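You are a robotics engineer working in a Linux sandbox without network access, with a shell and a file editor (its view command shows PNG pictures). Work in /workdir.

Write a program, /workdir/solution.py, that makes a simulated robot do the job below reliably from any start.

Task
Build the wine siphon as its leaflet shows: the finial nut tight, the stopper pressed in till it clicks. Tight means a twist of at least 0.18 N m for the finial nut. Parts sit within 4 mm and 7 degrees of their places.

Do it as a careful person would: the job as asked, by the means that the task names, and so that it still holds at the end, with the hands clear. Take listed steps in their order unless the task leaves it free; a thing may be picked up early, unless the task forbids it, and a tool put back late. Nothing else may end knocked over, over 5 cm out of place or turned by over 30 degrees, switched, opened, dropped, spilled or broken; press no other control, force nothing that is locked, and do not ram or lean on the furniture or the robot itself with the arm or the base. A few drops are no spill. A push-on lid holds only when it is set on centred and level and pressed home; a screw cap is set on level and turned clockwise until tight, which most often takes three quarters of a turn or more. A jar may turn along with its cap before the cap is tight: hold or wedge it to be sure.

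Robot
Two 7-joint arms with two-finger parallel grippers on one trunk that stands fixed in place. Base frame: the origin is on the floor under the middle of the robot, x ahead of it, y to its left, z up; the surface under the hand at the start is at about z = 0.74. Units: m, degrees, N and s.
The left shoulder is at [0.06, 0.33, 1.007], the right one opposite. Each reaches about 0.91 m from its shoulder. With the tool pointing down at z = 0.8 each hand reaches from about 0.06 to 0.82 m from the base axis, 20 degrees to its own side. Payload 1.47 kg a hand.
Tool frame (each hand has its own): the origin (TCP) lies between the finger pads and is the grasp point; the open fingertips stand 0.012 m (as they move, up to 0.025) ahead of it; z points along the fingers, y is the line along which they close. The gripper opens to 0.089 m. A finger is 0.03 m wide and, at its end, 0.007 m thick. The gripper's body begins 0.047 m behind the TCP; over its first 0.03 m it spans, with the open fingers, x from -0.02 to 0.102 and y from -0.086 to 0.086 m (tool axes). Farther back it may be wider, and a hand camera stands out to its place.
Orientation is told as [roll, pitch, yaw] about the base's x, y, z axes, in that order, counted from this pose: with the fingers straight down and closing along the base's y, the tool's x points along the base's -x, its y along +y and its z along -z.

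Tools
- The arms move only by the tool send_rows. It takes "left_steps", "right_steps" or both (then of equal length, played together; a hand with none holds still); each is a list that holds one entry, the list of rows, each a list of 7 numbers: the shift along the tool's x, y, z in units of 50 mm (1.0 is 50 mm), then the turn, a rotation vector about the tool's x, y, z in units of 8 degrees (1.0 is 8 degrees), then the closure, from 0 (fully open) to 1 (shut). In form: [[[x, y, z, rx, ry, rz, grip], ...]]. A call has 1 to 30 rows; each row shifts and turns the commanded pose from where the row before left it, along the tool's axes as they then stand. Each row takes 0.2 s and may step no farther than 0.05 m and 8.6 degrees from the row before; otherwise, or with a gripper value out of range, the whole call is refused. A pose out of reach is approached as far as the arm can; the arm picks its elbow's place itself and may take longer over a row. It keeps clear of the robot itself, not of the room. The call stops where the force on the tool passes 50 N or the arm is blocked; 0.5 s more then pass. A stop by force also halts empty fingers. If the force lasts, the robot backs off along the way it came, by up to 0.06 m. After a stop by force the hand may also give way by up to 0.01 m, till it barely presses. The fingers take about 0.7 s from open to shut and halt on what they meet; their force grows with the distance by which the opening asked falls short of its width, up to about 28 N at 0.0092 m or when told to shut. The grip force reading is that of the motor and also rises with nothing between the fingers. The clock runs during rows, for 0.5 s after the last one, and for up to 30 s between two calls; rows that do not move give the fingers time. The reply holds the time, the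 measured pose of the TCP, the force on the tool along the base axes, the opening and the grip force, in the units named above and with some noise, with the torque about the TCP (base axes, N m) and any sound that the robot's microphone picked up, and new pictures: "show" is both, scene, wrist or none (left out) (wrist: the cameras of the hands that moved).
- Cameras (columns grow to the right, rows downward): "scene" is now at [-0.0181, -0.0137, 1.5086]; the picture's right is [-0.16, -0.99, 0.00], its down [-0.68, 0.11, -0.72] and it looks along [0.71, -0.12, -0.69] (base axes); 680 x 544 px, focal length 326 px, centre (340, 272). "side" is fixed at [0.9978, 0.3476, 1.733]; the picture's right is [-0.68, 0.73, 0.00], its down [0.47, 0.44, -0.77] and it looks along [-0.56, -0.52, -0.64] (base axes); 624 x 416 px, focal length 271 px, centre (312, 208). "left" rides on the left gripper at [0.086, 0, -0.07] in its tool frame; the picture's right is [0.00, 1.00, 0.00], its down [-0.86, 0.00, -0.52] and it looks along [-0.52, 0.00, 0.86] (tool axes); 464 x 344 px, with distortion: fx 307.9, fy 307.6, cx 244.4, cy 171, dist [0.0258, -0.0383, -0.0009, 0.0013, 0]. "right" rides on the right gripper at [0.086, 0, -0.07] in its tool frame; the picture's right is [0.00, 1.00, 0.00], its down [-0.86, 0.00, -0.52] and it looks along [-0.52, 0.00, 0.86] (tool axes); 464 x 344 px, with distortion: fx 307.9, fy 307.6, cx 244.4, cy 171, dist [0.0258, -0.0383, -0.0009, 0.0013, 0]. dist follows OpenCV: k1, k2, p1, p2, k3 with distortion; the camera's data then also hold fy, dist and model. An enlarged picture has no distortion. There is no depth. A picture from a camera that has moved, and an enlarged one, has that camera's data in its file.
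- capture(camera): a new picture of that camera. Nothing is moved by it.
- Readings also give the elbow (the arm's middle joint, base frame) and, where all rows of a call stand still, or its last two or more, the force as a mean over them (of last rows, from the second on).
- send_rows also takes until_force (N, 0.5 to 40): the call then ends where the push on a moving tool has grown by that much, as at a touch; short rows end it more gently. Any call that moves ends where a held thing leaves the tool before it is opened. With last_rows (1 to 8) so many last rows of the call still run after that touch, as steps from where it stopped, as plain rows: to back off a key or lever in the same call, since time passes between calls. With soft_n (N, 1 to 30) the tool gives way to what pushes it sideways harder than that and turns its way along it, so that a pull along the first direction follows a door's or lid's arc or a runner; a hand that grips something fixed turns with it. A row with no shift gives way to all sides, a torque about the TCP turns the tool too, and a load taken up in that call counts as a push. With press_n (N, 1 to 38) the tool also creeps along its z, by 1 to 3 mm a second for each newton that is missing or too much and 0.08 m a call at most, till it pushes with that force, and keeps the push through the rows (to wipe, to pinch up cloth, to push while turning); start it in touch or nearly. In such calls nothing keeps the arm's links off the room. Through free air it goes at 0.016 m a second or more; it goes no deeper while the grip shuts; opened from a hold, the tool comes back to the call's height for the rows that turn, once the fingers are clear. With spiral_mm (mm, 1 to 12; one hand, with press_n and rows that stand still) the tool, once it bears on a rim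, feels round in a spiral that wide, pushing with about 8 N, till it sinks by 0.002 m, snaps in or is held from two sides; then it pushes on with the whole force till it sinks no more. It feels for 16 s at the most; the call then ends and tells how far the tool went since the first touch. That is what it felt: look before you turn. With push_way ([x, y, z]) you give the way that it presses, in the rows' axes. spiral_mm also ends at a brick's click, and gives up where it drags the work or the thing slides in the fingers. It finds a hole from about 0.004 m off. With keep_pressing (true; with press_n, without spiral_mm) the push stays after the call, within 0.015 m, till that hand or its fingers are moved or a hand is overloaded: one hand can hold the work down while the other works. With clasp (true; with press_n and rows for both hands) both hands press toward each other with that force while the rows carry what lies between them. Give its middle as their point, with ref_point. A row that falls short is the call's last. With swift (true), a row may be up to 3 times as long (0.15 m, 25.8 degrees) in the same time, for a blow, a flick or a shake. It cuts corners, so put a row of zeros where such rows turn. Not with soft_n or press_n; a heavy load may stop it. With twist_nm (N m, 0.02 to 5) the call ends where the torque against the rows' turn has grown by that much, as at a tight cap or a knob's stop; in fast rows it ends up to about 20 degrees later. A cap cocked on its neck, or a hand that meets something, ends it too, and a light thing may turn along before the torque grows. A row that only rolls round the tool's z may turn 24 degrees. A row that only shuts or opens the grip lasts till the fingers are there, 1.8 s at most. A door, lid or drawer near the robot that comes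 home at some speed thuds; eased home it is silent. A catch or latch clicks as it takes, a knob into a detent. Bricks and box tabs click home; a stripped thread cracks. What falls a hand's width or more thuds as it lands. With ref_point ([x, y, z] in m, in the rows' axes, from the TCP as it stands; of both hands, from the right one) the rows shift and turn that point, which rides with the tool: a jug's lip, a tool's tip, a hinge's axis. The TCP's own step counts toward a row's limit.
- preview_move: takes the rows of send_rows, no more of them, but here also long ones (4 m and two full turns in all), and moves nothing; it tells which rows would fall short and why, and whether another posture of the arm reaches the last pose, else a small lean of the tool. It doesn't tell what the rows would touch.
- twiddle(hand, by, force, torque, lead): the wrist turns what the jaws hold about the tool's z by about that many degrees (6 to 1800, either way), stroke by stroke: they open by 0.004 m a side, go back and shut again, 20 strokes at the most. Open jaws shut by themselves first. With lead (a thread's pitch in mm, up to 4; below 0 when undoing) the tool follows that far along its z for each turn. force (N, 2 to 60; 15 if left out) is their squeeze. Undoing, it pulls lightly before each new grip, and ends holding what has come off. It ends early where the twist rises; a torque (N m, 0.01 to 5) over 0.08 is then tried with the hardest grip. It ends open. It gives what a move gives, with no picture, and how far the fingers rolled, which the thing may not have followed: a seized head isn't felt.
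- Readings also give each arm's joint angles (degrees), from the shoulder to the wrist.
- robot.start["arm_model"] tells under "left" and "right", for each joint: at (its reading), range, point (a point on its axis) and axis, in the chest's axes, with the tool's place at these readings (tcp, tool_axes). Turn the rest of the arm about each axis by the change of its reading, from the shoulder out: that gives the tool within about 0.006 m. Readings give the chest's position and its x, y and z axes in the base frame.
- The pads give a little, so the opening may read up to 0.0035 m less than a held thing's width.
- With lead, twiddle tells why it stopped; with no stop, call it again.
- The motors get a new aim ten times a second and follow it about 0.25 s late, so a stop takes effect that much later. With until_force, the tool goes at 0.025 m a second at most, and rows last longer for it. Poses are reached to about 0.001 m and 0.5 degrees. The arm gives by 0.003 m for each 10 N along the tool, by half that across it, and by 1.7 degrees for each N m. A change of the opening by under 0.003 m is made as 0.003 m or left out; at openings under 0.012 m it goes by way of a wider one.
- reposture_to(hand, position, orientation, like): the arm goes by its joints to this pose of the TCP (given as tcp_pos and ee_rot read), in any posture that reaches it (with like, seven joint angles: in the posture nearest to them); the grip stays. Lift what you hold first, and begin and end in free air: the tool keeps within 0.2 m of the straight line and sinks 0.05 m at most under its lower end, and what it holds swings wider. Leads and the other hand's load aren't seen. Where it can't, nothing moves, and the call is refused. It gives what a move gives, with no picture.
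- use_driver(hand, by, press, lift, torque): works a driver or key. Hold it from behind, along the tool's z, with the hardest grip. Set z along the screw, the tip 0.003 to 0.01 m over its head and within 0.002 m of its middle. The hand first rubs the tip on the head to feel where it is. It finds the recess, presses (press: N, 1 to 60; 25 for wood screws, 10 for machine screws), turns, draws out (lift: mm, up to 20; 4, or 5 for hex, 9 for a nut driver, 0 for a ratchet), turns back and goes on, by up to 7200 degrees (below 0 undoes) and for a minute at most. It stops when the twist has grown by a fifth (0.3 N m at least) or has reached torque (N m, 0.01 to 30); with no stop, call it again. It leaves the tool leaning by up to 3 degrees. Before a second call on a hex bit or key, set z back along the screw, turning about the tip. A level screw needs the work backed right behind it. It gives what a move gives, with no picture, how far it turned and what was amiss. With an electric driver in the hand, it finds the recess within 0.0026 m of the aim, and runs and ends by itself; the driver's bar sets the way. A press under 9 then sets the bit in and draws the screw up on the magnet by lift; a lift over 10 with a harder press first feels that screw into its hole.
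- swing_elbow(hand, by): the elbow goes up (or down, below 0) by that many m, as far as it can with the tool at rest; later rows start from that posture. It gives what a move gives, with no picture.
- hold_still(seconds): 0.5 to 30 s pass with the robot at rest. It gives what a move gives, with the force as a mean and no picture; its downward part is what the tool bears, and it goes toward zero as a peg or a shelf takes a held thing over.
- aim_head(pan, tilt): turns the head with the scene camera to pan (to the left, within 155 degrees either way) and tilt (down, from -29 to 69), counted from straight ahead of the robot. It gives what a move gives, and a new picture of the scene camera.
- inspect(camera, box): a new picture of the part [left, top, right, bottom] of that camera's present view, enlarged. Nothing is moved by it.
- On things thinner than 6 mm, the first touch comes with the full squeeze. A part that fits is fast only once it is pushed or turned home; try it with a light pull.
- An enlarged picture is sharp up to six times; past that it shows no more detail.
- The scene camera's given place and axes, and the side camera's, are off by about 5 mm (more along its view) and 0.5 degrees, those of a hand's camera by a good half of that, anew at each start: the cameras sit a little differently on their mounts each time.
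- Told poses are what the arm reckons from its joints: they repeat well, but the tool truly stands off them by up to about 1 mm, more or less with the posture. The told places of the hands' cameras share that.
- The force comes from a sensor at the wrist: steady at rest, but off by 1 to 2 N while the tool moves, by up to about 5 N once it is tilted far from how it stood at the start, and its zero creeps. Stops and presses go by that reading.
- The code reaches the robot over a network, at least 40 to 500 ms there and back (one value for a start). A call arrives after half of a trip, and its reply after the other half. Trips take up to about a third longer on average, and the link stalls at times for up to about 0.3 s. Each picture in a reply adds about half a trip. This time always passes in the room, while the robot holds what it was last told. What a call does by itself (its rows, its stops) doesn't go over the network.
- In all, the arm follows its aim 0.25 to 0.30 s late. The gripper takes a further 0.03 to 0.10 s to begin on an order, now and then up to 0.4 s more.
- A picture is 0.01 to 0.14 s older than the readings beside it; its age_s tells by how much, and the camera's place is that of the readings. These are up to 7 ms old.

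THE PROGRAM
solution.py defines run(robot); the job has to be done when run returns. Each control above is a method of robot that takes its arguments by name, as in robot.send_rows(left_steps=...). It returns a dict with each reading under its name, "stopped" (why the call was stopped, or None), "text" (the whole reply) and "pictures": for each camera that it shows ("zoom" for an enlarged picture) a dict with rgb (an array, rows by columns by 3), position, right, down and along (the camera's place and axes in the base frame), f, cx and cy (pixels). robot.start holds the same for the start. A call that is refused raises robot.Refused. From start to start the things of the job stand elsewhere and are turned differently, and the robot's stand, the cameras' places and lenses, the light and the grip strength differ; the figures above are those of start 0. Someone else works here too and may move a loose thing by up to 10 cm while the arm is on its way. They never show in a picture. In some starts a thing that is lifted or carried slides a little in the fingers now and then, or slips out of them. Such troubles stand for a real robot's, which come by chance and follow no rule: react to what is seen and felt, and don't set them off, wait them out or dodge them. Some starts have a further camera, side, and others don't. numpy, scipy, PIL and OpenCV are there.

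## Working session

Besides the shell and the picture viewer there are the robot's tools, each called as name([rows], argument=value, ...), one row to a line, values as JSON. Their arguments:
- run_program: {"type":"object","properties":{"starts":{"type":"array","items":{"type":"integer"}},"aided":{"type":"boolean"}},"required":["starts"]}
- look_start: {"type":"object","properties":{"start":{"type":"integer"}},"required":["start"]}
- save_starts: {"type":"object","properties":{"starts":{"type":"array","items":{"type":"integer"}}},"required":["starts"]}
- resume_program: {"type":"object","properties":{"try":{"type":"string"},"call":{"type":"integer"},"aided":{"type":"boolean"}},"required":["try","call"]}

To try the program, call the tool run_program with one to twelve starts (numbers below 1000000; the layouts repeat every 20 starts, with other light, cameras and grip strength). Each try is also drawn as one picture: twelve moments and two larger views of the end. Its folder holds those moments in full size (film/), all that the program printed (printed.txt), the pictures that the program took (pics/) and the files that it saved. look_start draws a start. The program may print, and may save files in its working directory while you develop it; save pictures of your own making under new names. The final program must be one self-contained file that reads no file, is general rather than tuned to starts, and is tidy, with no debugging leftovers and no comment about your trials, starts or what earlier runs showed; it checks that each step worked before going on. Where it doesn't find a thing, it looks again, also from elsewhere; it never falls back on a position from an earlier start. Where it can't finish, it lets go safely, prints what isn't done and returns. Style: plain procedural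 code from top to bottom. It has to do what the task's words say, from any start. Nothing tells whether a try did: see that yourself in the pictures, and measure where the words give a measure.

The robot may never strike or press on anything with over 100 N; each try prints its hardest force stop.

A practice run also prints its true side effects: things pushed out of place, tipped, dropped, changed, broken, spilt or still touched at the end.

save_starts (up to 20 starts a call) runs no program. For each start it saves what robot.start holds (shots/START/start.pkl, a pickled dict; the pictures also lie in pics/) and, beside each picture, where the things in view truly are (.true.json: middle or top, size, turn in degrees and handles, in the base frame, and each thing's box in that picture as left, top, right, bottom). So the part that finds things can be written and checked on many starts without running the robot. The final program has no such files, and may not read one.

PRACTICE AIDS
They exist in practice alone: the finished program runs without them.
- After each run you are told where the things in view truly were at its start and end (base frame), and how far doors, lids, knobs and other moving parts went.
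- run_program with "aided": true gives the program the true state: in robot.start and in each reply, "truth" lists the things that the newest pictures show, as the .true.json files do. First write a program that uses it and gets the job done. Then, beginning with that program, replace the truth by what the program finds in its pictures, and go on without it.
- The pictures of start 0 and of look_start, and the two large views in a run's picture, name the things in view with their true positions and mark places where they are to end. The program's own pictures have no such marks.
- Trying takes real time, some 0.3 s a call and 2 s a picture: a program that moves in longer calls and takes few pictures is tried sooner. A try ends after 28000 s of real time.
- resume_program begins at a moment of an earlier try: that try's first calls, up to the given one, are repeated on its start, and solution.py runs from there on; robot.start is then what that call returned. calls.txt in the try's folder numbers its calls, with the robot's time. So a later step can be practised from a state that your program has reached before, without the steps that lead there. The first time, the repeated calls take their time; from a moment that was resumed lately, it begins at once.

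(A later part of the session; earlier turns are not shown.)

run_program(starts=[608,609,610,611], aided=true)

```text
start 608: the program ran to its end; ended at 1525 s after 526 calls; force stops 0; side effects: none; picture: runs/045_start608/film.png
truly, at the start (base frame, m): copper drip dish middle [0.475, 0.184, 0.747], turned 78.0 degrees; stoneware tasting cup middle [0.461, 0.001, 0.764], turned -71.0 degrees; square iron post middle [0.596, 0.074, 0.813], turned -93.0 degrees; ring arm middle [0.549, -0.323, 0.746], turned -70.0 degrees; iron vine leaf middle [0.452, -0.559, 0.746], turned 106.0 degrees; cork ring middle [0.428, -0.43, 0.749], turned -114.0 degrees; siphon flask middle [0.605, 0.249, 0.823], turned 87.0 degrees; ice tube middle [0.601, 0.169, 0.786], turned 87.0 degrees; finial nut middle [0.427, -0.293, 0.753], turned -79.0 degrees; tube stopper middle [0.599, 0.122, 0.757], turned 87.0 degrees; siphon foot middle [0.58, -0.09, 0.768], turned -90.0 degrees; siphon leaflet middle [0.799, -0.347, 0.873], turned -92.0 degrees
truly, at the end (base frame, m): copper drip dish middle [0.581, -0.05, 0.763], turned 78.0 degrees; stoneware tasting cup middle [0.578, -0.05, 0.784], turned -83.0 degrees; square iron post middle [0.58, -0.139, 0.824], turned -90.0 degrees; ring arm middle [0.581, -0.083, 0.863], turned -91.0 degrees; iron vine leaf middle [0.58, -0.164, 0.876], turned -90.0 degrees; cork ring middle [0.581, -0.05, 0.87], turned -99.0 degrees; siphon flask middle [0.58, -0.05, 0.906], turned 134.0 degrees; ice tube middle [0.579, -0.05, 0.954], turned 45.0 degrees; finial nut middle [0.58, -0.138, 0.899], turned -105.0 degrees; tube stopper middle [0.465, 0.105, 0.753], turned 116.0 degrees
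CRASH                           ^^^^^^^^^^^^^^^^^^^^^^^^^^^^^^
RuntimeError: too long

start 609: the program ran to its end; ended at 1502 s after 508 calls; force stops 0; side effects: none; picture: runs/045_start609/film.png
truly, at the start (base frame, m): copper drip dish middle [0.521, 0.071, 0.747], turned 114.0 degrees; stoneware tasting cup middle [0.495, -0.028, 0.764], turned -160.0 degrees; square iron post middle [0.618, 0.18, 0.813], turned -68.0 degrees; ring arm middle [0.614, -0.317, 0.746], turned -82.0 degrees; iron vine leaf middle [0.493, -0.118, 0.746], turned 39.0 degrees; cork ring middle [0.495, -0.417, 0.749], turned -141.0 degrees; siphon flask middle [0.554, 0.343, 0.823], turned 112.0 degrees; ice tube middle [0.583, 0.268, 0.786], turned 112.0 degrees; finial nut middle [0.635, -0.196, 0.753], turned -15.0 degrees; tube stopper middle [0.601, 0.225, 0.757], turned 112.0 degrees; siphon foot middle [0.63, -0.04, 0.768], turned -90.0 degrees; parts holder middle [0.584, 0.266, 0.768], turned -68.0 degrees; siphon leaflet middle [0.819, -0.295, 0.873], turned -96.0 degrees
truly, at the end (base frame, m): copper drip dish middle [0.631, 0.001, 0.763], turned 114.0 degrees; stoneware tasting cup middle [0.629, 0.001, 0.784], turned -160.0 degrees; square iron post middle [0.63, -0.089, 0.824], turned -90.0 degrees; ring arm middle [0.631, -0.034, 0.863], turned -91.0 degrees; iron vine leaf middle [0.63, -0.114, 0.876], turned -90.0 degrees; cork ring middle [0.631, 0.0, 0.87], turned -111.0 degrees; siphon flask middle [0.63, 0.001, 0.906], turned 75.0 degrees; ice tube middle [0.629, 0.002, 0.954], turned 60.0 degrees; finial nut middle [0.63, -0.088, 0.899], turned -88.0 degrees; tube stopper middle [0.491, 0.153, 0.753], turned -149.0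 degrees; parts holder middle [0.584, 0.266, 0.768], turned -68.0 degrees; siphon foot middle [0.63, -0.04, 0.768], turned -90.0 degrees; tap leaflet middle [0.811, 0.18, 0.873], turned 90.0 degrees
CRASH                           ^^^^^^^^^^^^^^^^^^^^^^^^^^^^^^
RuntimeError: too long

start 610: the program ran to its end; ended at 1500 s after 432 calls; force stops 0; side effects: none; picture: runs/045_start610/film.png
truly, at the start (base frame, m): copper drip dish middle [0.366, -0.031, 0.747], turned 85.0 degrees; stoneware tasting cup middle [0.378, 0.297, 0.764], turned 28.0 degrees; square iron post middle [0.464, 0.073, 0.813], turned -96.0 degrees; ring arm middle [0.437, -0.318, 0.746], turned 36.0 degrees; iron vine leaf middle [0.35, -0.158, 0.746], turned -102.0 degrees; cork ring middle [0.435, -0.472, 0.749], turned 77.0 degrees; siphon flask middle [0.483, 0.247, 0.823], turned 84.0 degrees; ice tube middle [0.474, 0.168, 0.786], turned 84.0 degrees; finial nut middle [0.512, -0.47, 0.753], turned -151.0 degrees; tube stopper middle [0.469, 0.121, 0.757], turned 84.0 degrees; siphon leaflet middle [0.679, -0.341, 0.873], turned -89.0 degrees; siphon foot middle [0.48, -0.09, 0.768], turned -90.0 degrees; parts holder middle [0.474, 0.165, 0.768], turned -96.0 degrees; tap leaflet middle [0.661, 0.13, 0.873], turned 90.0 degrees; basket pin middle [0.535, -0.62, 0.769], turned 90.0 degrees
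truly, at the end (base frame, m): copper drip dish middle [0.481, -0.05, 0.763], turned 85.0 degrees; stoneware tasting cup middle [0.481, -0.051, 0.784], turned 95.0 degrees; square iron post middle [0.48, -0.139, 0.824], turned -90.0 degrees; ring arm middle [0.48, -0.083, 0.86], turned -90.0 degrees; iron vine leaf middle [0.064, -0.166, 0.05], turned -127.0 degrees; cork ring middle [0.435, -0.472, 0.749], turned 77.0 degrees; siphon flask middle [0.483, 0.247, 0.823], turned 84.0 degrees; ice tube middle [0.474, 0.168, 0.786], turned 84.0 degrees; finial nut middle [0.338, -0.467, 0.757], turned -101.0 degrees; tube stopper middle [0.469, 0.121, 0.757], turned 84.0 degrees; siphon foot middle [0.48, -0.09, 0.768], turned -90.0 degrees; parts holder middle [0.474, 0.165, 0.768], turned -96.0 degrees; tap leaflet middle [0.661, 0.13, 0.873], turned 90.0 degrees
CRASH                           ^^^^^^^^^^^^^^^^^^^^^^^^^^^^^^
RuntimeError: too long

start 611: the program ran to its end; ended at 1501 s after 521 calls; force stops 0; side effects: none; picture: runs/045_start611/film.png
truly, at the start (base frame, m): copper drip dish middle [0.437, 0.116, 0.747], turned -175.0 degrees; stoneware tasting cup middle [0.372, 0.204, 0.764], turned -111.0 degrees; square iron post middle [0.546, 0.07, 0.813], turned -88.0 degrees; ring arm middle [0.436, -0.296, 0.746], turned -97.0 degrees; iron vine leaf middle [0.373, -0.012, 0.746], turned 175.0 degrees; cork ring middle [0.481, -0.503, 0.749], turned -129.0 degrees; siphon flask middle [0.54, 0.245, 0.823], turned 92.0 degrees; ice tube middle [0.542, 0.165, 0.786], turned 92.0 degrees; finial nut middle [0.43, -0.157, 0.753], turned 67.0 degrees; tube stopper middle [0.544, 0.118, 0.757], turned 92.0 degrees;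 siphon foot middle [0.53, -0.09, 0.768], turned -90.0 degrees; parts holder middle [0.543, 0.163, 0.768], turned -88.0 degrees; tap leaflet middle [0.711, 0.13, 0.873], turned 90.0 degrees
truly, at the end (base frame, m): copper drip dish middle [0.53, -0.05, 0.763], turned -179.0 degrees; stoneware tasting cup middle [0.53, -0.05, 0.784], turned -111.0 degrees; square iron post middle [0.53, -0.139, 0.824], turned -90.0 degrees; ring arm middle [0.531, -0.083, 0.863], turned -91.0 degrees; iron vine leaf middle [0.53, -0.164, 0.876], turned -91.0 degrees; cork ring middle [0.53, -0.049, 0.87], turned -83.0 degrees; siphon flask middle [0.53, -0.05, 0.906], turned 85.0 degrees; ice tube middle [0.53, -0.05, 0.954], turned 60.0 degrees; finial nut middle [0.53, -0.138, 0.899], turned 104.0 degrees; tube stopper middle [0.53, -0.049, 0.998], turned 131.0 degrees; siphon foot middle [0.53, -0.09, 0.768], turned -90.0 degrees; tap leaflet middle [0.711, 0.13, 0.873], turned 90.0 degrees; parts holder middle [0.543, 0.163, 0.768], turned -88.0 degrees
CRASH                           ^^^^^^^^^^^^^^^^^^^^^^^^^^^^^^
RuntimeError: too long
```

```bash
cd /workdir; cp dev/keep/final_034.py solution.py; for s in 608 609 610 611; do echo == $s; grep -E "SAMPLE|TROUBLE|INJECT|plan (stopper|cork|leaf|cup)|fallen|STOP|HEARD|drag|Error|END" runs/045_start$s/log.txt | sed -E "s/ +/ /g" | cut -c1-150; done
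```

```text
== 608
 146.2 L17 INJECT flip cup
 146.2 L17 plan cup left [ 0.462 0.009 0.777 90. -55. ] [ 0.45 0.113 0.774 30. 33. ] [ 0. 0. 10.1] [0. 0. 0.016] 0.066
 210.3 L22 fallen cup [(1.7, [0.458, 0.119, 0.761], 85), (1.69, [0.458, 0.119, 0.761], 85)] [0.3]
 243.3 L25 fallen cup [(1.58, [0.458, 0.119, 0.761], 84), (1.58, [0.458, 0.119, 0.761], 84)] [0.25]
 243.3 L25 SAMPLE cup x 20 [0.458, 0.119, 0.761] true tilt 85 found 84 [0. 0.1 0.3]
 278.6 L25 plan cup left [ 0.433 0.104 0.778 30.89 31. ] [ 0.569 -0.043 0.815 149.99 -53. ] [-2. 0. 18.6] [0. 0. 0.042] 0.066
 294.0 L27 INJECT drop cup -56
 303.4 L27 TROUBLE cup an emulated slip
 318.9 L30 fallen cup [(1.74, [0.443, 0.104, 0.761], 85), (1.73, [0.443, 0.104, 0.761], 85)] [0.29]
 354.9 L33 fallen cup [(1.63, [0.443, 0.105, 0.761], 84), (1.63, [0.443, 0.105, 0.761], 84)] [0.25]
 354.9 L33 SAMPLE cup x 28 [0.443, 0.105, 0.761] true tilt 85 found 84 [ 0.3 -0.5 0.4]
 380.3 L33 plan cup right [ 0.429 0.079 0.778 -120.169 -31. ] [ 0.569 -0.043 0.815 -30.01 53. ] [ 2. 0. 18.6] [0. 0. 0.042] 0.066
 401.1 L35 STOP send_rows stopped in row 6 (right hand): the held thing left the tool; the commanded pose is now the measured one
 403.2 L35 TROUBLE cup the right hand was stopped: stopped in row 6 (right hand): the held thing left the tool; the commanded pose is now the measured
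 423.2 L38 fallen cup [(1.81, [0.47, 0.094, 0.761], 85), (1.81, [0.47, 0.094, 0.761], 85)] [0.28]
 457.2 L41 fallen cup [(1.74, [0.469, 0.094, 0.761], 84), (1.73, [0.469, 0.094, 0.761], 84)] [0.25]
 457.2 L41 SAMPLE cup x 36 [0.468, 0.095, 0.761] true tilt 85 found 84 [ 1. -0.7 0.4]
 486.5 L41 plan cup right [ 0.481 0.068 0.778 -65.864 -31. ] [ 0.569 -0.043 0.815 -30.01 53. ] [ 2. 0. 18.6] [0. 0. 0.042] 0.066
 602.0 L56 INJECT flip leaf
 602.0 L56 plan leaf right [ 0.459 -0.579 0.77 -73.759 0. ] [ 0.444 -0.592 0.77 -150. 0. ] [-4. 0. 21.5] [0. 0. 0.0085] 0.044
 641.7 L59 INJECT flip leaf
 641.7 L59 plan leaf right [ 0.428 -0.602 0.77 -150. -52. ] [ 0.493 -0.576 0.81 -150. 52. ] [-8. 0. 22.2] [-0.003 0. 0.004] 0.056
 681.6 L64 fallen leaf [(1.6, [0.487, -0.581, 0.744], 170), (1.6, [0.487, -0.581, 0.744], 170)] [0.25]
 705.2 L67 fallen leaf [(1.48, [0.486, -0.581, 0.744], 170), (1.48, [0.486, -0.581, 0.744], 170)] [0.25]
 705.2 L67 SAMPLE leaf x 62 [0.486, -0.581, 0.744] true tilt 170 found 170 [ 0.5 -0.3 -0.4]
 705.2 L67 plan leaf right [ 0.51 -0.567 0.768 -149.412 0. ] [ 0.439 -0.584 0.768 -330. 0. ] [ 0. 0. 17.8] [-0.003 0. 0.004] 0.056
 775.8 L71 plan leaf right [ 0.428 -0.589 0.771 -150.023 -48. ] [ 0.49 -0.566 0.814 -150. 48. ] [-7.5 0. 22.5] [-0.003 0. 0.004] 0.056
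 818.5 L76 fallen leaf [(1.56, [0.496, -0.563, 0.746], 0), (1.56, [0.496, -0.563, 0.746], 0)] [0.25]
 841.6 L79 fallen leaf [(1.56, [0.496, -0.563, 0.746], 0), (1.56, [0.496, -0.563, 0.746], 0)] [0.25]
 841.6 L79 SAMPLE leaf x 74 [0.496, -0.563, 0.746] true tilt 0 found 0 [ 0.5 -0.2 0.1]
 841.6 L79 plan leaf right [ 0.521 -0.548 0.77 -147.459 0. ] [ 0.581 -0.135 0.899 -89.745 0. ] [-4. 0. 21.5] [0. 0. 0.0085] 0.044
1071.9 L88 STOP twiddle the twist at the wrist rose to the torque asked for
1088.5 L89 INJECT flip cork
1088.5 L89 plan cork right [ 0.427 -0.426 0.771 -60. 0. ] [ 0.578 -0.047 0.892 -44.851 0. ] [-4. 0. 17.4] [0. 0. 0.014] 0.078
1172.8 L96 TROUBLE flask the left hand falls short of [ 0.578 -0.05 1.087 0.137 11.076]
1305.4 L106 plan stopper left [ 0.599 0.123 0.785 72.161 -11. ] [ 0.579 -0.049 1.027 119.947 -11. ] [-3.5 0. 21.2] [0. 0. 0.018] 0.04
1320.5 L108 INJECT drop stopper 0
1331.1 L108 TROUBLE stopper an emulated slip
1345.8 L111 fallen stopper [(1.64, [0.479, 0.09, 0.753], 0), (1.63, [0.478, 0.093, 0.753], 53)] [0.44, 0.25]
1379.9 L114 fallen stopper [(1.69, [0.477, 0.093, 0.753], 54), (1.69, [0.477, 0.093, 0.753], 54)] [0.63, 0.25]
1379.9 L114 SAMPLE stopper x 109 [0.477, 0.093, 0.753] true tilt 55 found 54 [ 0.5 0.4 -0.1]
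1410.1 L114 plan stopper right [ 0.485 0.079 0.778 -62.432 -6. ] [ 0.571 -0.041 1.027 -45.053 50. ] [ 9. 0. 23.2] [0. 0. 0.018] 0.04
1429.4 L116 INJECT drop stopper 0
1441.3 L116 TROUBLE stopper an emulated slip
1463.0 L119 fallen stopper [(1.75, [0.466, 0.102, 0.753], 0), (1.74, [0.466, 0.105, 0.753], 56)] [0.47, 0.25]
1494.9 L122 fallen stopper [(1.72, [0.465, 0.105, 0.753], 54), (1.71, [0.465, 0.105, 0.753], 54)] [0.56, 0.25]
1494.9 L122 SAMPLE stopper x 117 [0.465, 0.105, 0.753] true tilt 55 found 54 [ 0.3 0.3 -0.2]
 if STATE['reply']['time'] > 1500: raise RuntimeError('too long')
RuntimeError: too long
RuntimeError: too long
1524.9 L122 END real 2555 {'send_rows': 1520, 'reposture_to': 21, 'inspect': 168, 'preview_move': 103, 'hold_still': 8, 'twiddle': 225, 'capture': 17}
== 609
 75.4 L10 TROUBLE nut the nut is not where it should be
 90.3 L13 fallen nut [(1.42, [0.582, -0.191, 0.753], 90), (1.41, [0.582, -0.191, 0.753], 90)] [0.37]
 112.3 L16 fallen nut [(1.39, [0.583, -0.191, 0.753], 90), (1.38, [0.583, -0.191, 0.753], 90)] [0.39]
 207.2 L25 plan cup right [ 0.493 -0.028 0.792 -30. 0. ] [ 0.63 0. 0.812 -30.181 0. ] [ 0. 0. 10.1] [0. 0. 0.042] 0.066
 274.1 L32 TROUBLE post the left hand falls short of [ 0.625 -0.089 0.951 0.035 22.005]
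 420.0 L44 INJECT flip leaf
 420.0 L44 plan leaf right [ 0.461 -0.143 0.77 -140.225 -52. ] [ 0.492 -0.11 0.81 -90. 52. ] [-8. 0. 22.2] [-0.003 0. 0.004] 0.056
 464.0 L49 fallen leaf [(1.41, [0.483, -0.115, 0.746], 0), (1.41, [0.483, -0.115, 0.746], 0)] [0.37]
 508.2 L52 fallen leaf [(1.45, [0.484, -0.115, 0.744], 170), (1.44, [0.484, -0.115, 0.744], 170)] [0.25]
 508.2 L52 SAMPLE leaf x 47 [0.484, -0.115, 0.744] true tilt 170 found 170 [-0.2 0.5 -0.4]
 546.9 L52 plan leaf left [ 0.489 -0.076 0.771 81.831 -48. ] [ 0.482 0.132 0.814 60. 48. ] [-7.5 0. 22.5] [-0.003 0. 0.004] 0.056
 589.5 L57 fallen leaf [(1.48, [0.478, 0.127, 0.746], 0), (1.48, [0.478, 0.127, 0.746], 0)] [0.25]
 629.8 L60 fallen leaf [(1.51, [0.478, 0.127, 0.746], 0), (1.51, [0.478, 0.127, 0.746], 0)] [0.25]
 629.8 L60 SAMPLE leaf x 55 [0.478, 0.127, 0.746] true tilt 0 found 0 [ 0.1 -0.5 0.2]
 661.4 L60 plan leaf right [ 0.459 0.11 0.77 -38.492 0. ] [ 0.633 -0.086 0.899 -179.967 0. ] [-4. 0. 21.5] [0. 0. 0.0085] 0.044
 878.4 L69 STOP twiddle the twist at the wrist rose to the torque asked for
 895.5 L70 INJECT flip cork
 895.5 L70 plan cork right [ 0.49 -0.411 0.771 -60. 0. ] [ 0.625 0.005 0.892 -29.724 0. ] [-4. 0. 17.4] [0. 0. 0.014] 0.078
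1055.2 L85 plan stopper left [ 0.601 0.227 0.786 96.394 -22. ] [ 0.628 0.004 1.029 119.952 -22. ] [-6.5 0. 22.2] [0. 0. 0.018] 0.04
1075.8 L87 INJECT drop stopper 0
1089.0 L87 TROUBLE stopper an emulated slip
1104.9 L90 fallen stopper [(1.26, [0.475, 0.159, 0.753], 90), (1.26, [0.475, 0.159, 0.753], 90)] [0.45, 0.25]
1139.7 L93 fallen stopper [(1.42, [0.475, 0.159, 0.753], 90), (1.42, [0.474, 0.159, 0.753], 90)] [0.63, 0.25]
1139.7 L93 SAMPLE stopper x 88 [0.474, 0.159, 0.753] true tilt 92 found 90 [ 0.5 -0.1 0.1]
1174.1 L93 plan stopper right [ 0.457 0.157 0.772 7.422 35. ] [ 0.502 0.082 0.77 -90. -57. ] [ 1. 0. 22.8] [0. 0. 0.018] 0.04
1216.7 L97 plan stopper right [ 0.499 0.101 0.781 -15. 22. ] [ 0.627 0.002 1.029 -15.048 22. ] [ 6.5 0. 22.2] [0. 0. 0.018] 0.04
1239.2 L99 INJECT drop stopper 56
1249.3 L99 TROUBLE stopper an emulated slip
1271.1 L102 fallen stopper [(1.22, [0.499, 0.049, 0.753], 180), (1.11, [0.497, 0.049, 0.754], 16)] [0.47, 0.25]
1307.8 L105 fallen stopper [(1.11, [0.499, 0.049, 0.753], 180), (1.06, [0.5, 0.048, 0.753], 0)] [0.46, 0.25]
1347.3 L108 fallen stopper [(1.29, [0.499, 0.049, 0.753], 180), (1.15, [0.499, 0.049, 0.753], 179)] [0.25, 0.25]
1347.3 L108 SAMPLE stopper x 103 [0.499, 0.049, 0.752] true tilt 180 found 180 [-0.4 -0.2 0.5]
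1347.3 L108 plan stopper left [ 0.499 0.063 0.77 89.516 -55. ] [ 0.49 0.147 0.774 60. 33. ] [-6.5 0. 21.8] [0. 0. 0.013] 0.04
1419.1 L113 fallen stopper [(1.18, [0.492, 0.155, 0.753], 0), (1.11, [0.488, 0.156, 0.753], 46)] [0.49, 0.25]
1453.6 L116 fallen stopper [(1.22, [0.491, 0.152, 0.753], 56), (1.22, [0.491, 0.152, 0.753], 56)] [0.55, 0.25]
1453.6 L116 SAMPLE stopper x 111 [0.491, 0.153, 0.753] true tilt 55 found 56 [-0.1 -0.5 -0.3]
1486.5 L116 plan stopper left [ 0.497 0.167 0.778 68.536 -6. ] [ 0.619 -0.004 1.027 29.952 50. ] [ 9. 0. 23.2] [0. 0. 0.018] 0.04
 if STATE['reply']['time'] > 1500: raise RuntimeError('too long')
RuntimeError: too long
RuntimeError: too long
1501.9 L118 END real 2556 {'send_rows': 1457, 'inspect': 163, 'preview_move': 85, 'hold_still': 11, 'reposture_to': 12, 'twiddle': 250, 'capture': 19}
== 610
 84.2 L9 TROUBLE nut the nut is not where it should be
 104.6 L12 fallen nut [(1.52, [0.512, -0.47, 0.753], 90), (1.52, [0.512, -0.47, 0.753], 90)] [0.25]
 234.8 L25 INJECT flip cup
 234.8 L25 plan cup left [ 0.378 0.306 0.777 90. -55. ] [ 0.355 0.294 0.774 60. 33. ] [ 0. 0. 10.1] [0. 0. 0.016] 0.066
 299.4 L30 fallen cup [(1.8, [0.363, 0.3, 0.761], 85), (1.8, [0.363, 0.3, 0.761], 85)] [0.25]
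 333.9 L33 fallen cup [(1.71, [0.363, 0.301, 0.761], 84), (1.71, [0.363, 0.301, 0.761], 84)] [0.25]
 333.9 L33 SAMPLE cup x 28 [0.363, 0.301, 0.761] true tilt 85 found 84 [ 0.1 -0. 0.4]
 333.9 L33 plan cup left [ 0.349 0.275 0.778 61.371 31. ] [ 0.467 -0.046 0.815 165.213 -53. ] [-2. 0. 18.6] [0. 0. 0.042] 0.066
 380.1 L35 INJECT drop cup -56
 390.3 L35 TROUBLE cup an emulated slip
 407.6 L38 fallen cup [(1.83, [0.359, 0.286, 0.761], 85), (1.83, [0.359, 0.286, 0.761], 85)] [0.25]
 443.0 L41 fallen cup [(1.79, [0.359, 0.287, 0.761], 84), (1.79, [0.359, 0.287, 0.761], 84)] [0.25]
 443.0 L41 SAMPLE cup x 36 [0.359, 0.287, 0.761] true tilt 85 found 84 [ 0.2 -0. 0.4]
 443.0 L41 plan cup left [ 0.359 0.258 0.778 90.261 31. ] [ 0.467 -0.046 0.815 165.213 -53. ] [-2. 0. 18.6] [0. 0. 0.042] 0.055
 619.1 L56 INJECT flip leaf
 631.5 L56 plan leaf left [ 0.359 -0.119 0.77 78.371 -52. ] [ 0.312 -0.118 0.81 -0. 52. ] [-8. 0. 22.2] [-0.003 0. 0.004] 0.056
 664.3 L58 HEARD thud
 686.3 L61 fallen leaf [(0.4, [0.292, -0.193, 0.746], 0), (0.39, [0.283, -0.055, 0.746], 0)] [0.35]
 753.0 L69 fallen leaf [(0.83, [0.667, -0.762, 0.757], 24), (0.71, [0.672, -0.766, 0.756], 22)] [0.41]
 794.7 L72 fallen leaf [(0.55, [0.691, -0.877, 0.744], 170), (0.51, [0.754, -0.756, 0.744], 170)] [0.25]
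 817.2 L75 fallen leaf [(0.4, [0.292, -0.194, 0.746], 0), (0.4, [0.284, -0.236, 0.744], 170)] [0.35]
 887.1 L83 fallen leaf [(0.56, [0.655, -0.768, 0.746], 0), (0.52, [0.653, -0.705, 0.746], 0)] [0.32]
 887.1 L83 TROUBLE leaf the leaf is not to be seen
 936.7 L86 fallen leaf [(0.39, [0.291, -0.194, 0.746], 0), (0.38, [0.283, -0.056, 0.746], 0)] [0.34]
1002.4 L94 fallen leaf [(0.67, [0.745, 0.181, 0.761], 137), (0.6, [0.671, -0.767, 0.757], 23)] [0.43]
1044.0 L97 fallen leaf [(0.39, [0.292, -0.193, 0.746], 0), (0.38, [0.29, -0.05, 0.746], 0)] [0.34]
1114.4 L105 fallen leaf [(0.55, [0.655, -0.768, 0.746], 0), (0.54, [0.841, -0.021, 0.756], 21)] [0.33]
1114.4 L105 TROUBLE leaf the leaf is not to be seen
1164.1 L108 fallen leaf [(0.4, [0.283, -0.059, 0.744], 170), (0.38, [0.292, -0.192, 0.746], 0)] [0.34]
1232.6 L116 fallen leaf [(0.71, [0.747, 0.183, 0.759], 133), (0.67, [0.663, -0.766, 0.757], 27)] [0.43]
1274.2 L119 fallen leaf [(0.38, [0.283, -0.053, 0.746], 0), (0.38, [0.292, -0.192, 0.746], 0)] [0.35]
1344.4 L127 fallen leaf [(0.57, [0.654, -0.768, 0.746], 0), (0.53, [0.652, -0.691, 0.757], 22)] [0.34]
1344.4 L127 TROUBLE leaf the leaf is not to be seen
1393.8 L130 fallen leaf [(0.4, [0.283, -0.057, 0.746], 0), (0.39, [0.284, -0.236, 0.744], 170)] [0.35]
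1462.3 L138 fallen leaf [(0.64, [0.67, -0.767, 0.757], 24), (0.58, [0.667, -0.765, 0.756], 25)] [0.46]
 if STATE['reply']['time'] > 1500: raise RuntimeError('too long')
RuntimeError: too long
RuntimeError: too long
1500.1 L139 END real 3287 {'send_rows': 1483, 'inspect': 218, 'preview_move': 92, 'reposture_to': 11, 'hold_still': 1} cpu 1360
== 611
 170.2 L17 plan cup left [ 0.371 0.204 0.792 30. 0. ] [ 0.53 -0.05 0.812 29.893 0. ] [ 0. 0. 10.1] [0. 0. 0.042] 0.066
 316.0 L32 plan leaf left [ 0.394 -0.014 0.773 -5.075 -11. ] [ 0.53 -0.142 0.902 90.11 -11. ] [-8. 0. 23.] [0. 0. 0.0085] 0.044
 553.7 L41 STOP twiddle the twist at the wrist rose to the torque asked for
 570.8 L42 INJECT flip cork
 570.8 L42 plan cork right [ 0.479 -0.499 0.771 -75. 0. ] [ 0.526 -0.047 0.892 -29.85 0. ] [-4. 0. 17.4] [0. 0. 0.014] 0.078
 742.2 L57 plan stopper left [ 0.543 0.118 0.782 76.888 0. ] [ 0.53 -0.05 1.025 29.932 0. ] [ 0. 0. 19.2] [0. 0. 0.018] 0.04
 765.0 L59 INJECT drop stopper -56
 779.0 L59 TROUBLE stopper an emulated slip
 796.4 L62 fallen stopper [(1.15, [0.397, 0.105, 0.753], 180), (1.07, [0.397, 0.105, 0.753], 0)] [0.46, 0.25]
 829.7 L65 fallen stopper [(1.25, [0.397, 0.105, 0.753], 180), (1.11, [0.397, 0.105, 0.753], 179)] [0.25, 0.25]
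 829.7 L65 SAMPLE stopper x 60 [0.397, 0.105, 0.752] true tilt 180 found 180 [-0.1 0.5 0.5]
 863.5 L65 plan stopper left [ 0.4 0.119 0.77 76.739 -55. ] [ 0.395 0.11 0.774 30. 33. ] [-6.5 0. 21.8] [0. 0. 0.013] 0.04
 925.9 L70 fallen stopper [(1.21, [0.408, 0.115, 0.753], 90), (1.21, [0.408, 0.115, 0.753], 90)] [0.45, 0.25]
 958.5 L73 fallen stopper [(1.31, [0.409, 0.115, 0.753], 90), (1.31, [0.409, 0.115, 0.753], 90)] [0.49, 0.25]
 958.5 L73 SAMPLE stopper x 68 [0.409, 0.115, 0.753] true tilt 92 found 90 [-0.4 -0.1 0.1]
 958.5 L73 plan stopper left [ 0.413 0.118 0.768 209.555 0. ] [ 0.405 0.115 0.768 30. 0. ] [ 0. 0. 15.] [0. 0. 0.018] 0.04
1029.6 L77 plan stopper left [ 0.395 0.11 0.772 27.935 33. ] [ 0.41 0.143 0.77 90. -55. ] [ 1. 0. 22.5] [0. 0. 0.018] 0.04
1084.8 L81 plan stopper right [ 0.41 0.125 0.777 -15. 0. ] [ 0.53 -0.05 1.025 -15.068 0. ] [ 0. 0. 19.2] [0. 0. 0.018] 0.04
1104.2 L83 INJECT drop stopper -56
1113.3 L83 TROUBLE stopper an emulated slip
1136.5 L86 fallen stopper [(1.21, [0.402, 0.129, 0.753], 90), (1.21, [0.402, 0.129, 0.753], 90)] [0.46, 0.25]
1169.5 L89 fallen stopper [(1.37, [0.402, 0.128, 0.753], 91), (1.37, [0.402, 0.128, 0.753], 91)] [0.25, 0.25]
1169.5 L89 SAMPLE stopper x 84 [0.403, 0.128, 0.753] true tilt 92 found 91 [-0.6 0.4 0.2]
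1204.3 L89 plan stopper right [ 0.385 0.13 0.772 -6.193 35. ] [ 0.405 0.109 0.77 -105. -57. ] [ 1. 0. 22.8] [0. 0. 0.018] 0.04
1251.3 L93 plan stopper right [ 0.41 0.129 0.777 -15. 0. ] [ 0.53 -0.05 1.025 -15.068 0. ] [ 0. 0. 19.2] [0. 0. 0.018] 0.04
1273.6 L95 INJECT drop stopper -56
1284.7 L95 TROUBLE stopper an emulated slip
1309.9 L98 fallen stopper [(1.28, [0.393, 0.128, 0.753], 90), (1.27, [0.393, 0.128, 0.753], 90)] [0.49, 0.25]
1346.4 L101 fallen stopper [(1.34, [0.393, 0.128, 0.753], 91), (1.34, [0.393, 0.128, 0.753], 91)] [0.25, 0.25]
1346.4 L101 SAMPLE stopper x 96 [0.393, 0.128, 0.753] true tilt 92 found 91 [ 0. -0. 0.1]
1381.2 L101 plan stopper right [ 0.375 0.128 0.772 1.413 35. ] [ 0.405 0.109 0.77 -105. -57. ] [ 1. 0. 22.8] [0. 0. 0.018] 0.04
1422.8 L105 plan stopper right [ 0.41 0.129 0.777 -15. 0. ] [ 0.53 -0.05 1.025 -15.068 0. ] [ 0. 0. 19.2] [0. 0. 0.018] 0.04
1485.4 L109 HEARD snap
 if STATE['reply']['time'] > 1500: raise RuntimeError('too long')
RuntimeError: too long
RuntimeError: too long
1500.7 L109 END real 2410 {'send_rows': 1511, 'inspect': 161, 'preview_move': 107, 'reposture_to': 9, 'hold_still': 3, 'twiddle': 165, 'capture': 35} 
```

```bash
cd /workdir; grep -B14 -A14 "falls short" runs/045_start608/log.txt | cut -c1-200 | head -60; echo; grep -B12 -A10 "falls short" runs/045_start609/log.txt | cut -c1-200 | head -50; grep -l "falls short" runs/0[3-4]*/printed.txt runs/0[2-4]*/log.txt | tr '\n' ' '; grep -h "falls short" runs/0[3-4]*/printed.txt; grep -h "TROUBLE.*falls short" runs/0[2-4]*/log.txt | cut -c1-130
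```

```text
1147.0 L94 plan flask left [ 0.603  0.245  0.905 42.16  11.   ] [ 0.577 -0.05   0.989  0.137 11.   ] [ 0.   0.  16.1] [0.    0.    0.144] 0.052
1151.1 L95 refit holder 0.71 [0.3 1.7 0. ] [ 0.   0.  -0.2]
1151.1 L95       true err holder [ 0.9  1.1 -0.2] tilt 0.0 0
1151.1 L95 refit flask 0.7 [-0.3 -0.1  0. ] [-0.1  0.  -0. ]
1151.1 L95       true err flask [ 0.9  0.1 -0.3] tilt 0.1 0
1153.7 L96 refit holder 0.75 [-0.3  0.   0. ] [ 0.   0.  -0.1]
1153.7 L96       true err holder [ 0.6  1.1 -0.2] tilt 0.0 0
1153.7 L96 refit holder 0.72 [-0.1  0.1  0. ] [ 0.   0.  -0.1]
1153.7 L96       true err holder [ 0.7  1.2 -0.2] tilt 0.0 0
1153.7 L96 refit flask 0.74 [-0.2 -0.1  0. ] [-0. -0. -0.]
1153.7 L96       true err flask [ 0.7  0.  -0.3] tilt 0.1 0
1162.4 L96 gripped flask 0.0305 [ 0.6 -1.1  3.2 -0.5 -0.2] [ 138.  -27. -119.  110.  -40.   57. -100.] [0.21 0.4  1.26]
1165.4 L96 REACH left hand out of reach, approached as far as the arm can
1170.8 L96 REACH left hand out of reach, approached as far as the arm can
1172.8 L96 PRINT Trying again, as the left hand falls short of [ 0.578 -0.05   1.087  0.137 11.076].
1172.8 L96 TROUBLE flask the left hand falls short of [ 0.578 -0.05   1.087  0.137 11.076]
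1190.3 L96 lower 3 True -2.4 [ 0.4  0.3 -0.3]
1194.4 L96     stack after let go {'cork': ([0, 1], 1)} tcp [602.8 245.1 957.3]
1198.6 L96 reposture left [ 72.7 -76.6 -41.1 129.3 -44.8 114.8 -98.2]
1200.4 L96 plan flask left [  0.606   0.252   0.905  86.889 -11.   ] [  0.578  -0.048   0.989 135.137 -11.   ] [ 0.   0.  16.1] [0.    0.    0.144] 0.052
1205.5 L97 refit holder 0.73 [0.4 0.1 0. ] [0.  0.  0.7]
1205.5 L97       true err holder [ 1.1  1.3 -0.2] tilt 0.0 0
1205.5 L97 refit flask 0.73 [-0.2 -1.   0. ] [0. 0. 0.]
1205.5 L97       true err flask [ 1.   0.3 -0.3] tilt 0.1 0
1208.2 L98 refit holder 0.74 [-0.2 -0.2  0. ] [ 0.   0.  -0.1]
1208.2 L98       true err holder [ 0.9  1.  -0.2] tilt 0.0 0
1208.2 L98 refit holder 0.73 [-0.2 -0.1  0. ] [ 0.   0.  -0.1]
1208.2 L98       true err holder [ 0.9  1.2 -0.2] tilt 0.0 0
1208.2 L98 refit flask 0.73 [-0.1 -0.   0. ] [-0.  0. -0.]
1208.2 L98       true err flask [ 0.8  0.1 -0.3] tilt 0.1 0

 249.8 L31       true err holder [ 0.7 -0.2 -0.2] tilt 0.0 0
 249.8 L31 refit post 0.71 [-0.   0.2  0. ] [-0.  -0.  -0.2]
 249.8 L31       true err post [ 0.7  0.1 -0.5] tilt 0.0 0
 252.6 L32 refit holder 0.82 [ 0.1 -0.1  0. ] [ 0.   0.  -0.1]
 252.6 L32       true err holder [ 0.8 -0.3 -0.2] tilt 0.0 0
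 252.6 L32 refit holder 0.76 [ 0.1 -0.1  0. ] [ 0.   0.  -0.1]
 252.6 L32       true err holder [ 0.8 -0.3 -0.2] tilt 0.0 0
 252.6 L32 refit post 0.72 [0.4 0.1 0. ] [-0. -0. -0.]
 252.6 L32       true err post [ 1.   0.1 -0.5] tilt 0.0 0
 263.5 L32 gripped post 0.0139 [ 0.   0.7 -1.5  0.2  0.1] [ 151.  -30. -128.  115.  -60.   43.  -99.] [0.23 0.38 1.24]
 267.1 L32 REACH left hand out of reach, approached as far as the arm can
 272.1 L32 REACH left hand out of reach, approached as far as the arm can
 274.1 L32 PRINT Trying again, as the left hand falls short of [ 0.625 -0.089  0.951  0.035 22.005].
 274.1 L32 TROUBLE post the left hand falls short of [ 0.625 -0.089  0.951  0.035 22.005]
 291.3 L32 lower 3 True 1.5 [0.2 0.3 2. ]
 300.4 L32 reposture left [ 78.9 -81.3 -40.2 128.2 -47.4 120.  -93.4]
 302.4 L32 plan post left [  0.617   0.184   0.848 111.278 -22.   ] [  0.629  -0.085   0.859  90.035 -22.   ] [ 0.   0.  11.7] [0.    0.    0.092] 0.034
 306.9 L33 refit holder 0.74 [-0.3  1.3  0. ] [ 0.  0. -0.]
 306.9 L33       true err holder [ 0.5  1.  -0.2] tilt 0.0 0
 306.9 L33 refit post 0.64 [-0.2  0.7  0. ] [-0.   0.   0.3]
 306.9 L33       true err post [-0.5  1.  -0.5] tilt 0.1 0
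 309.7 L34 refit holder 0.77 [-0.2 -0.7  0. ] [0.  0.  0.1]
 309.7 L34       true err holder [ 0.4  0.3 -0.2] tilt 0.0 0
 309.7 L34 refit holder 0.74 [-0.1 -0.5  0. ] [0. 0. 0.]
runs/031_start407/printed.txt runs/042_start7347/printed.txt runs/021_start120/log.txt runs/021_start123/log.txt runs/023_start212/log.txt runs/045_start608/log.txt runs/045_start609/log.txt Trying again, as the right hand falls short of [   0.362   -0.234    0.789 -116.813  -55.   ].
Trying again, as the left hand falls short of [ 4.8000e-01  1.1000e-02  9.1100e-01  8.9886e+01 -1.1000e-01].
 965.5 L74 TROUBLE flask the left hand falls short of [ 0.622 -0.051  1.092  0.065 22.071]
 546.8 L53 TROUBLE nut the right hand falls short of [  0.402  -0.297   0.791 -45.      0.   ]
 234.6 L26 TROUBLE post the left hand falls short of [ 0.58  -0.04   0.947 89.857  0.6  ]
1172.8 L96 TROUBLE flask the left hand falls short of [ 0.578 -0.05   1.087  0.137 11.076]
 274.1 L32 TROUBLE post the left hand falls short of [ 0.625 -0.089  0.951  0.035 22.005]
```

```bash
cd /workdir/dev; wc -l src/*.py; diff -r keep/src_033 src | head -400
```

```text
   69 src/00_head.py
  167 src/10_shapes.py
  176 src/20_vision.py
  418 src/25_find.py
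  110 src/30_motion.py
  201 src/40_plan.py
  742 src/50_steps.py
 1883 total
diff -r keep/src_033/10_shapes.py src/10_shapes.py
79,80c79,81
< RESTS = {'dish': [0], 'cup': [0, 85], 'post': [0, 90], 'arm': [0], 'leaf': [0], 'nut': [0, 90, 70], 'cork': [0],
<          'flask': [0, 63], 'tube': [0, 86], 'stopper': [0, 90, 180]}      # the tilts at which a part comes to rest
---
> # The tilts at which a part comes to rest.
> RESTS = {'dish': [0], 'cup': [0, 85, 180], 'post': [0, 90], 'arm': [0], 'leaf': [0, 170], 'nut': [0, 90, 70],
>          'cork': [0, 180], 'flask': [0, 63], 'tube': [0, 86], 'stopper': [0, 90, 180]}
135a137,139
> # For a part that lies upside down: the grip, the tilt at which it is let go, and the height that the hand needs then.
> OVERTURNS = {'cup': (grip_at(0, 16, 16, 43, 66), 90, 0.002), 'leaf': (grip_at(-3, 4, 4, 24, 56), 72, 0.002),
>              'cork': (grip_at(0, 10, 10, 60, 78), 74, 0.034), 'stopper': (grip_at(0, 13, 13, 26, 40), 90, 0.006)}
diff -r keep/src_033/25_find.py src/25_find.py
238c238,239
<         return [turn(z=yaw) @ slant for yaw in np.arange(0, 360, step) for slant in slants]
---
>         return [turn(z=yaw) @ slant @ turn(y=tilt) for yaw in np.arange(0, 360, step) for slant in slants
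>                 for tilt in RESTS[name]]
245a247,258
> 
> 
> def upright(where):
>     return where[2, 2] > 0.7
> 
> 
> def upside_down(where):
>     return where[2, 2] < -0.7
> 
> 
> def on_end(where):
>     return upright(where) or upside_down(where)
diff -r keep/src_033/40_plan.py src/40_plan.py
84,91d83
< def upright(where):
<     return where[2, 2] > 0.7
< 
< 
< def on_end(where):
<     return abs(where[2, 2]) > 0.7
< 
< 
104c96
<         if name not in DROOPS and not near_seat(name, where):
---
>         if not (name in DROOPS and upright(where) or near_seat(name, where)):
186c178,179
<         tipping = 4 * round(wrap(along - leans(goal, facing(goal) + offset)[0]) / 4)
---
>         onto = facing(goal) + (180 if upside_down(where) and name not in PERIODS else offset)
>         tipping = 4 * round(wrap(along - leans(goal, onto)[0]) / 4)
199,200c192,193
<         for spin in range(0, 360, PERIODS.get(name, 15) if upright(goal) else 360):
<             key = hand, (offset + spin) % 360, pitch + tipping, *spot
---
>         for spin in range(0, 360, PERIODS.get(name, 15) if on_end(goal) else 360):
>             key = hand, round(onto + spin) % 360, pitch + tipping, *spot
202c195
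<                 release = stance_at(carry(goal, grip.point), spot, facing(goal) + offset + spin, pitch + tipping)
---
>                 release = stance_at(carry(goal, grip.point), spot, onto + spin, pitch + tipping)
diff -r keep/src_033/50_steps.py src/50_steps.py
82c82
< def views_around(place):
---
> def views_around(place, height):
89c89
<         stance = lookout(hand, *place, TABLE + 0.25) + [0, 0, 0, SIDE[hand] * turned, 0]
---
>         stance = lookout(hand, *place, TABLE + height) + [0, 0, 0, SIDE[hand] * turned, 0]
137c137
<             views = views_around(place)
---
>             views = views_around(place, 0.25)
140c140,141
<             if np.linalg.norm(centre_of(name, PLACES[name])[:2] - place) < 0.045:
---
>             found = centre_of(name, PLACES[name])
>             if np.linalg.norm(found[:2] - place) < 0.045:
141a143,144
>                 if name in OVERTURNS and found[2] < TABLE + 0.05:       # Only a close look tells which way up it is.
>                     spotted(name, views_around(found[:2], 0.09), [found[:2]], least)
427a431,434
> def overturned(name):
>     return name in OVERTURNS and upside_down(PLACES[name])
> 
> 
434a442
>     needed = 0.035 if overturned(name) and not on_end(rest) else 0.018
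438c446
<         for yaw in range(0, 360, 30) if name in PERIODS or not upright(rest) else [0]:
---
>         for yaw in range(0, 360, 30) if name in PERIODS or not on_end(rest) else [0]:
440c448
<             if margins[cells_under(carry(where, SHAPES[name][0][:, 0]))].min() > 0.018:
---
>             if margins[cells_under(carry(where, SHAPES[name][0][:, 0]))].min() > needed:
472,474c480,518
< def stopovers(name):
<     """Poses from which a part can go on to its seat, the best first: standing, or else lying."""
<     maps = height_map(name)
---
> def easiest_places(name, grip, rest, move_for):
>     """Free places for a part, ranked by how easily the grip makes the move that goes with each."""
>     maps, ranked = height_map(name), []
>     for rank, goal in enumerate(free_places(name, rest)):
>         ranked += [(plan.cost + 0.005 * rank, rank, goal) for plan in options(name, grip, *move_for(goal), maps)[:1]]
>     return [goal for _, _, goal in sorted(ranked)[:30]]
> 
> 
> def tipped(name):
>     """The pose over the table from which a part that lay upside down does not fall back."""
>     _, tilt, height = OVERTURNS[name]
>     return pose([0, 0, height]) @ resting(name, turn(y=tilt))
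> 
> 
> def turn_over(name, grip):
>     """Tips a part that lies upside down past its edge and lets it sink onto the table. Tells whether a hand could."""
>     for goal in easiest_places(name, grip, tipped(name), lambda goal: (PLACES[name], goal)):
>         plan = choose(name, goal, [grip])
>         if plan:
>             take(name, plan)
>             travel(plan.hand, raised(plan.release, 0.015))
>             feel(plan.hand, plan.release, 0.002, 3)
>             LOST.add(name)
>             let_go(plan.hand)
>             return True
>     return False
> 
> 
> def next_pose(name, where):
>     """Where a part goes from a stopover."""
>     if upright(where):
>         return seat_of(name)
>     if upside_down(where):
>         return pose([*where[:2, 3], TABLE], turn(z=facing(where) + 180)) @ tipped(name)
>     return slots_of(name)[0] if name in TOPPLING else pose([*where[:2, 3], TABLE])
> 
> 
> def stopovers(name, grip):
>     """Poses from which the grip can take a part further, the best first: standing, or else lying."""
476,482c520,521
<     for tilt in RESTS[name][name in TOPPLING:2]:
<         ranked = []
<         for rank, goal in enumerate(free_places(name, resting(name, turn(y=tilt)))):
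<             standing = slots_of(name)[0] if name in TOPPLING else pose([*goal[:2, 3], TABLE])
<             plans = options(name, GRIPS[name][0], goal, standing if tilt else seat_of(name), maps)
<             ranked += [(plan.cost + 0.005 * rank, rank, goal) for plan in plans[:1]]
<         yield from (goal for _, _, goal in sorted(ranked)[:30])
---
>     for tilt in RESTS[name][-1:] if overturned(name) else RESTS[name][name in TOPPLING:2]:
>         yield from easiest_places(name, grip, resting(name, turn(y=tilt)), lambda goal: (goal, next_pose(name, goal)))
487,490c526,531
<     maps = height_map(name)
<     grips = [grip for grip in GRIPS[name] if options(name, grip, PLACES[name], PLACES[name], maps)]
<     for goal in stopovers(name) if grips else ():
<         plan = choose(name, goal, grips)
---
>     maps, grips = height_map(name), OVERTURNS[name][:1] if overturned(name) else GRIPS[name]
>     fitting = [grip for grip in grips if options(name, grip, PLACES[name], PLACES[name], maps)]
>     if fitting and overturned(name) and turn_over(name, grips[0]):
>         return
>     for goal in stopovers(name, grips[0]) if fitting else ():
>         plan = choose(name, goal, fitting)
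```

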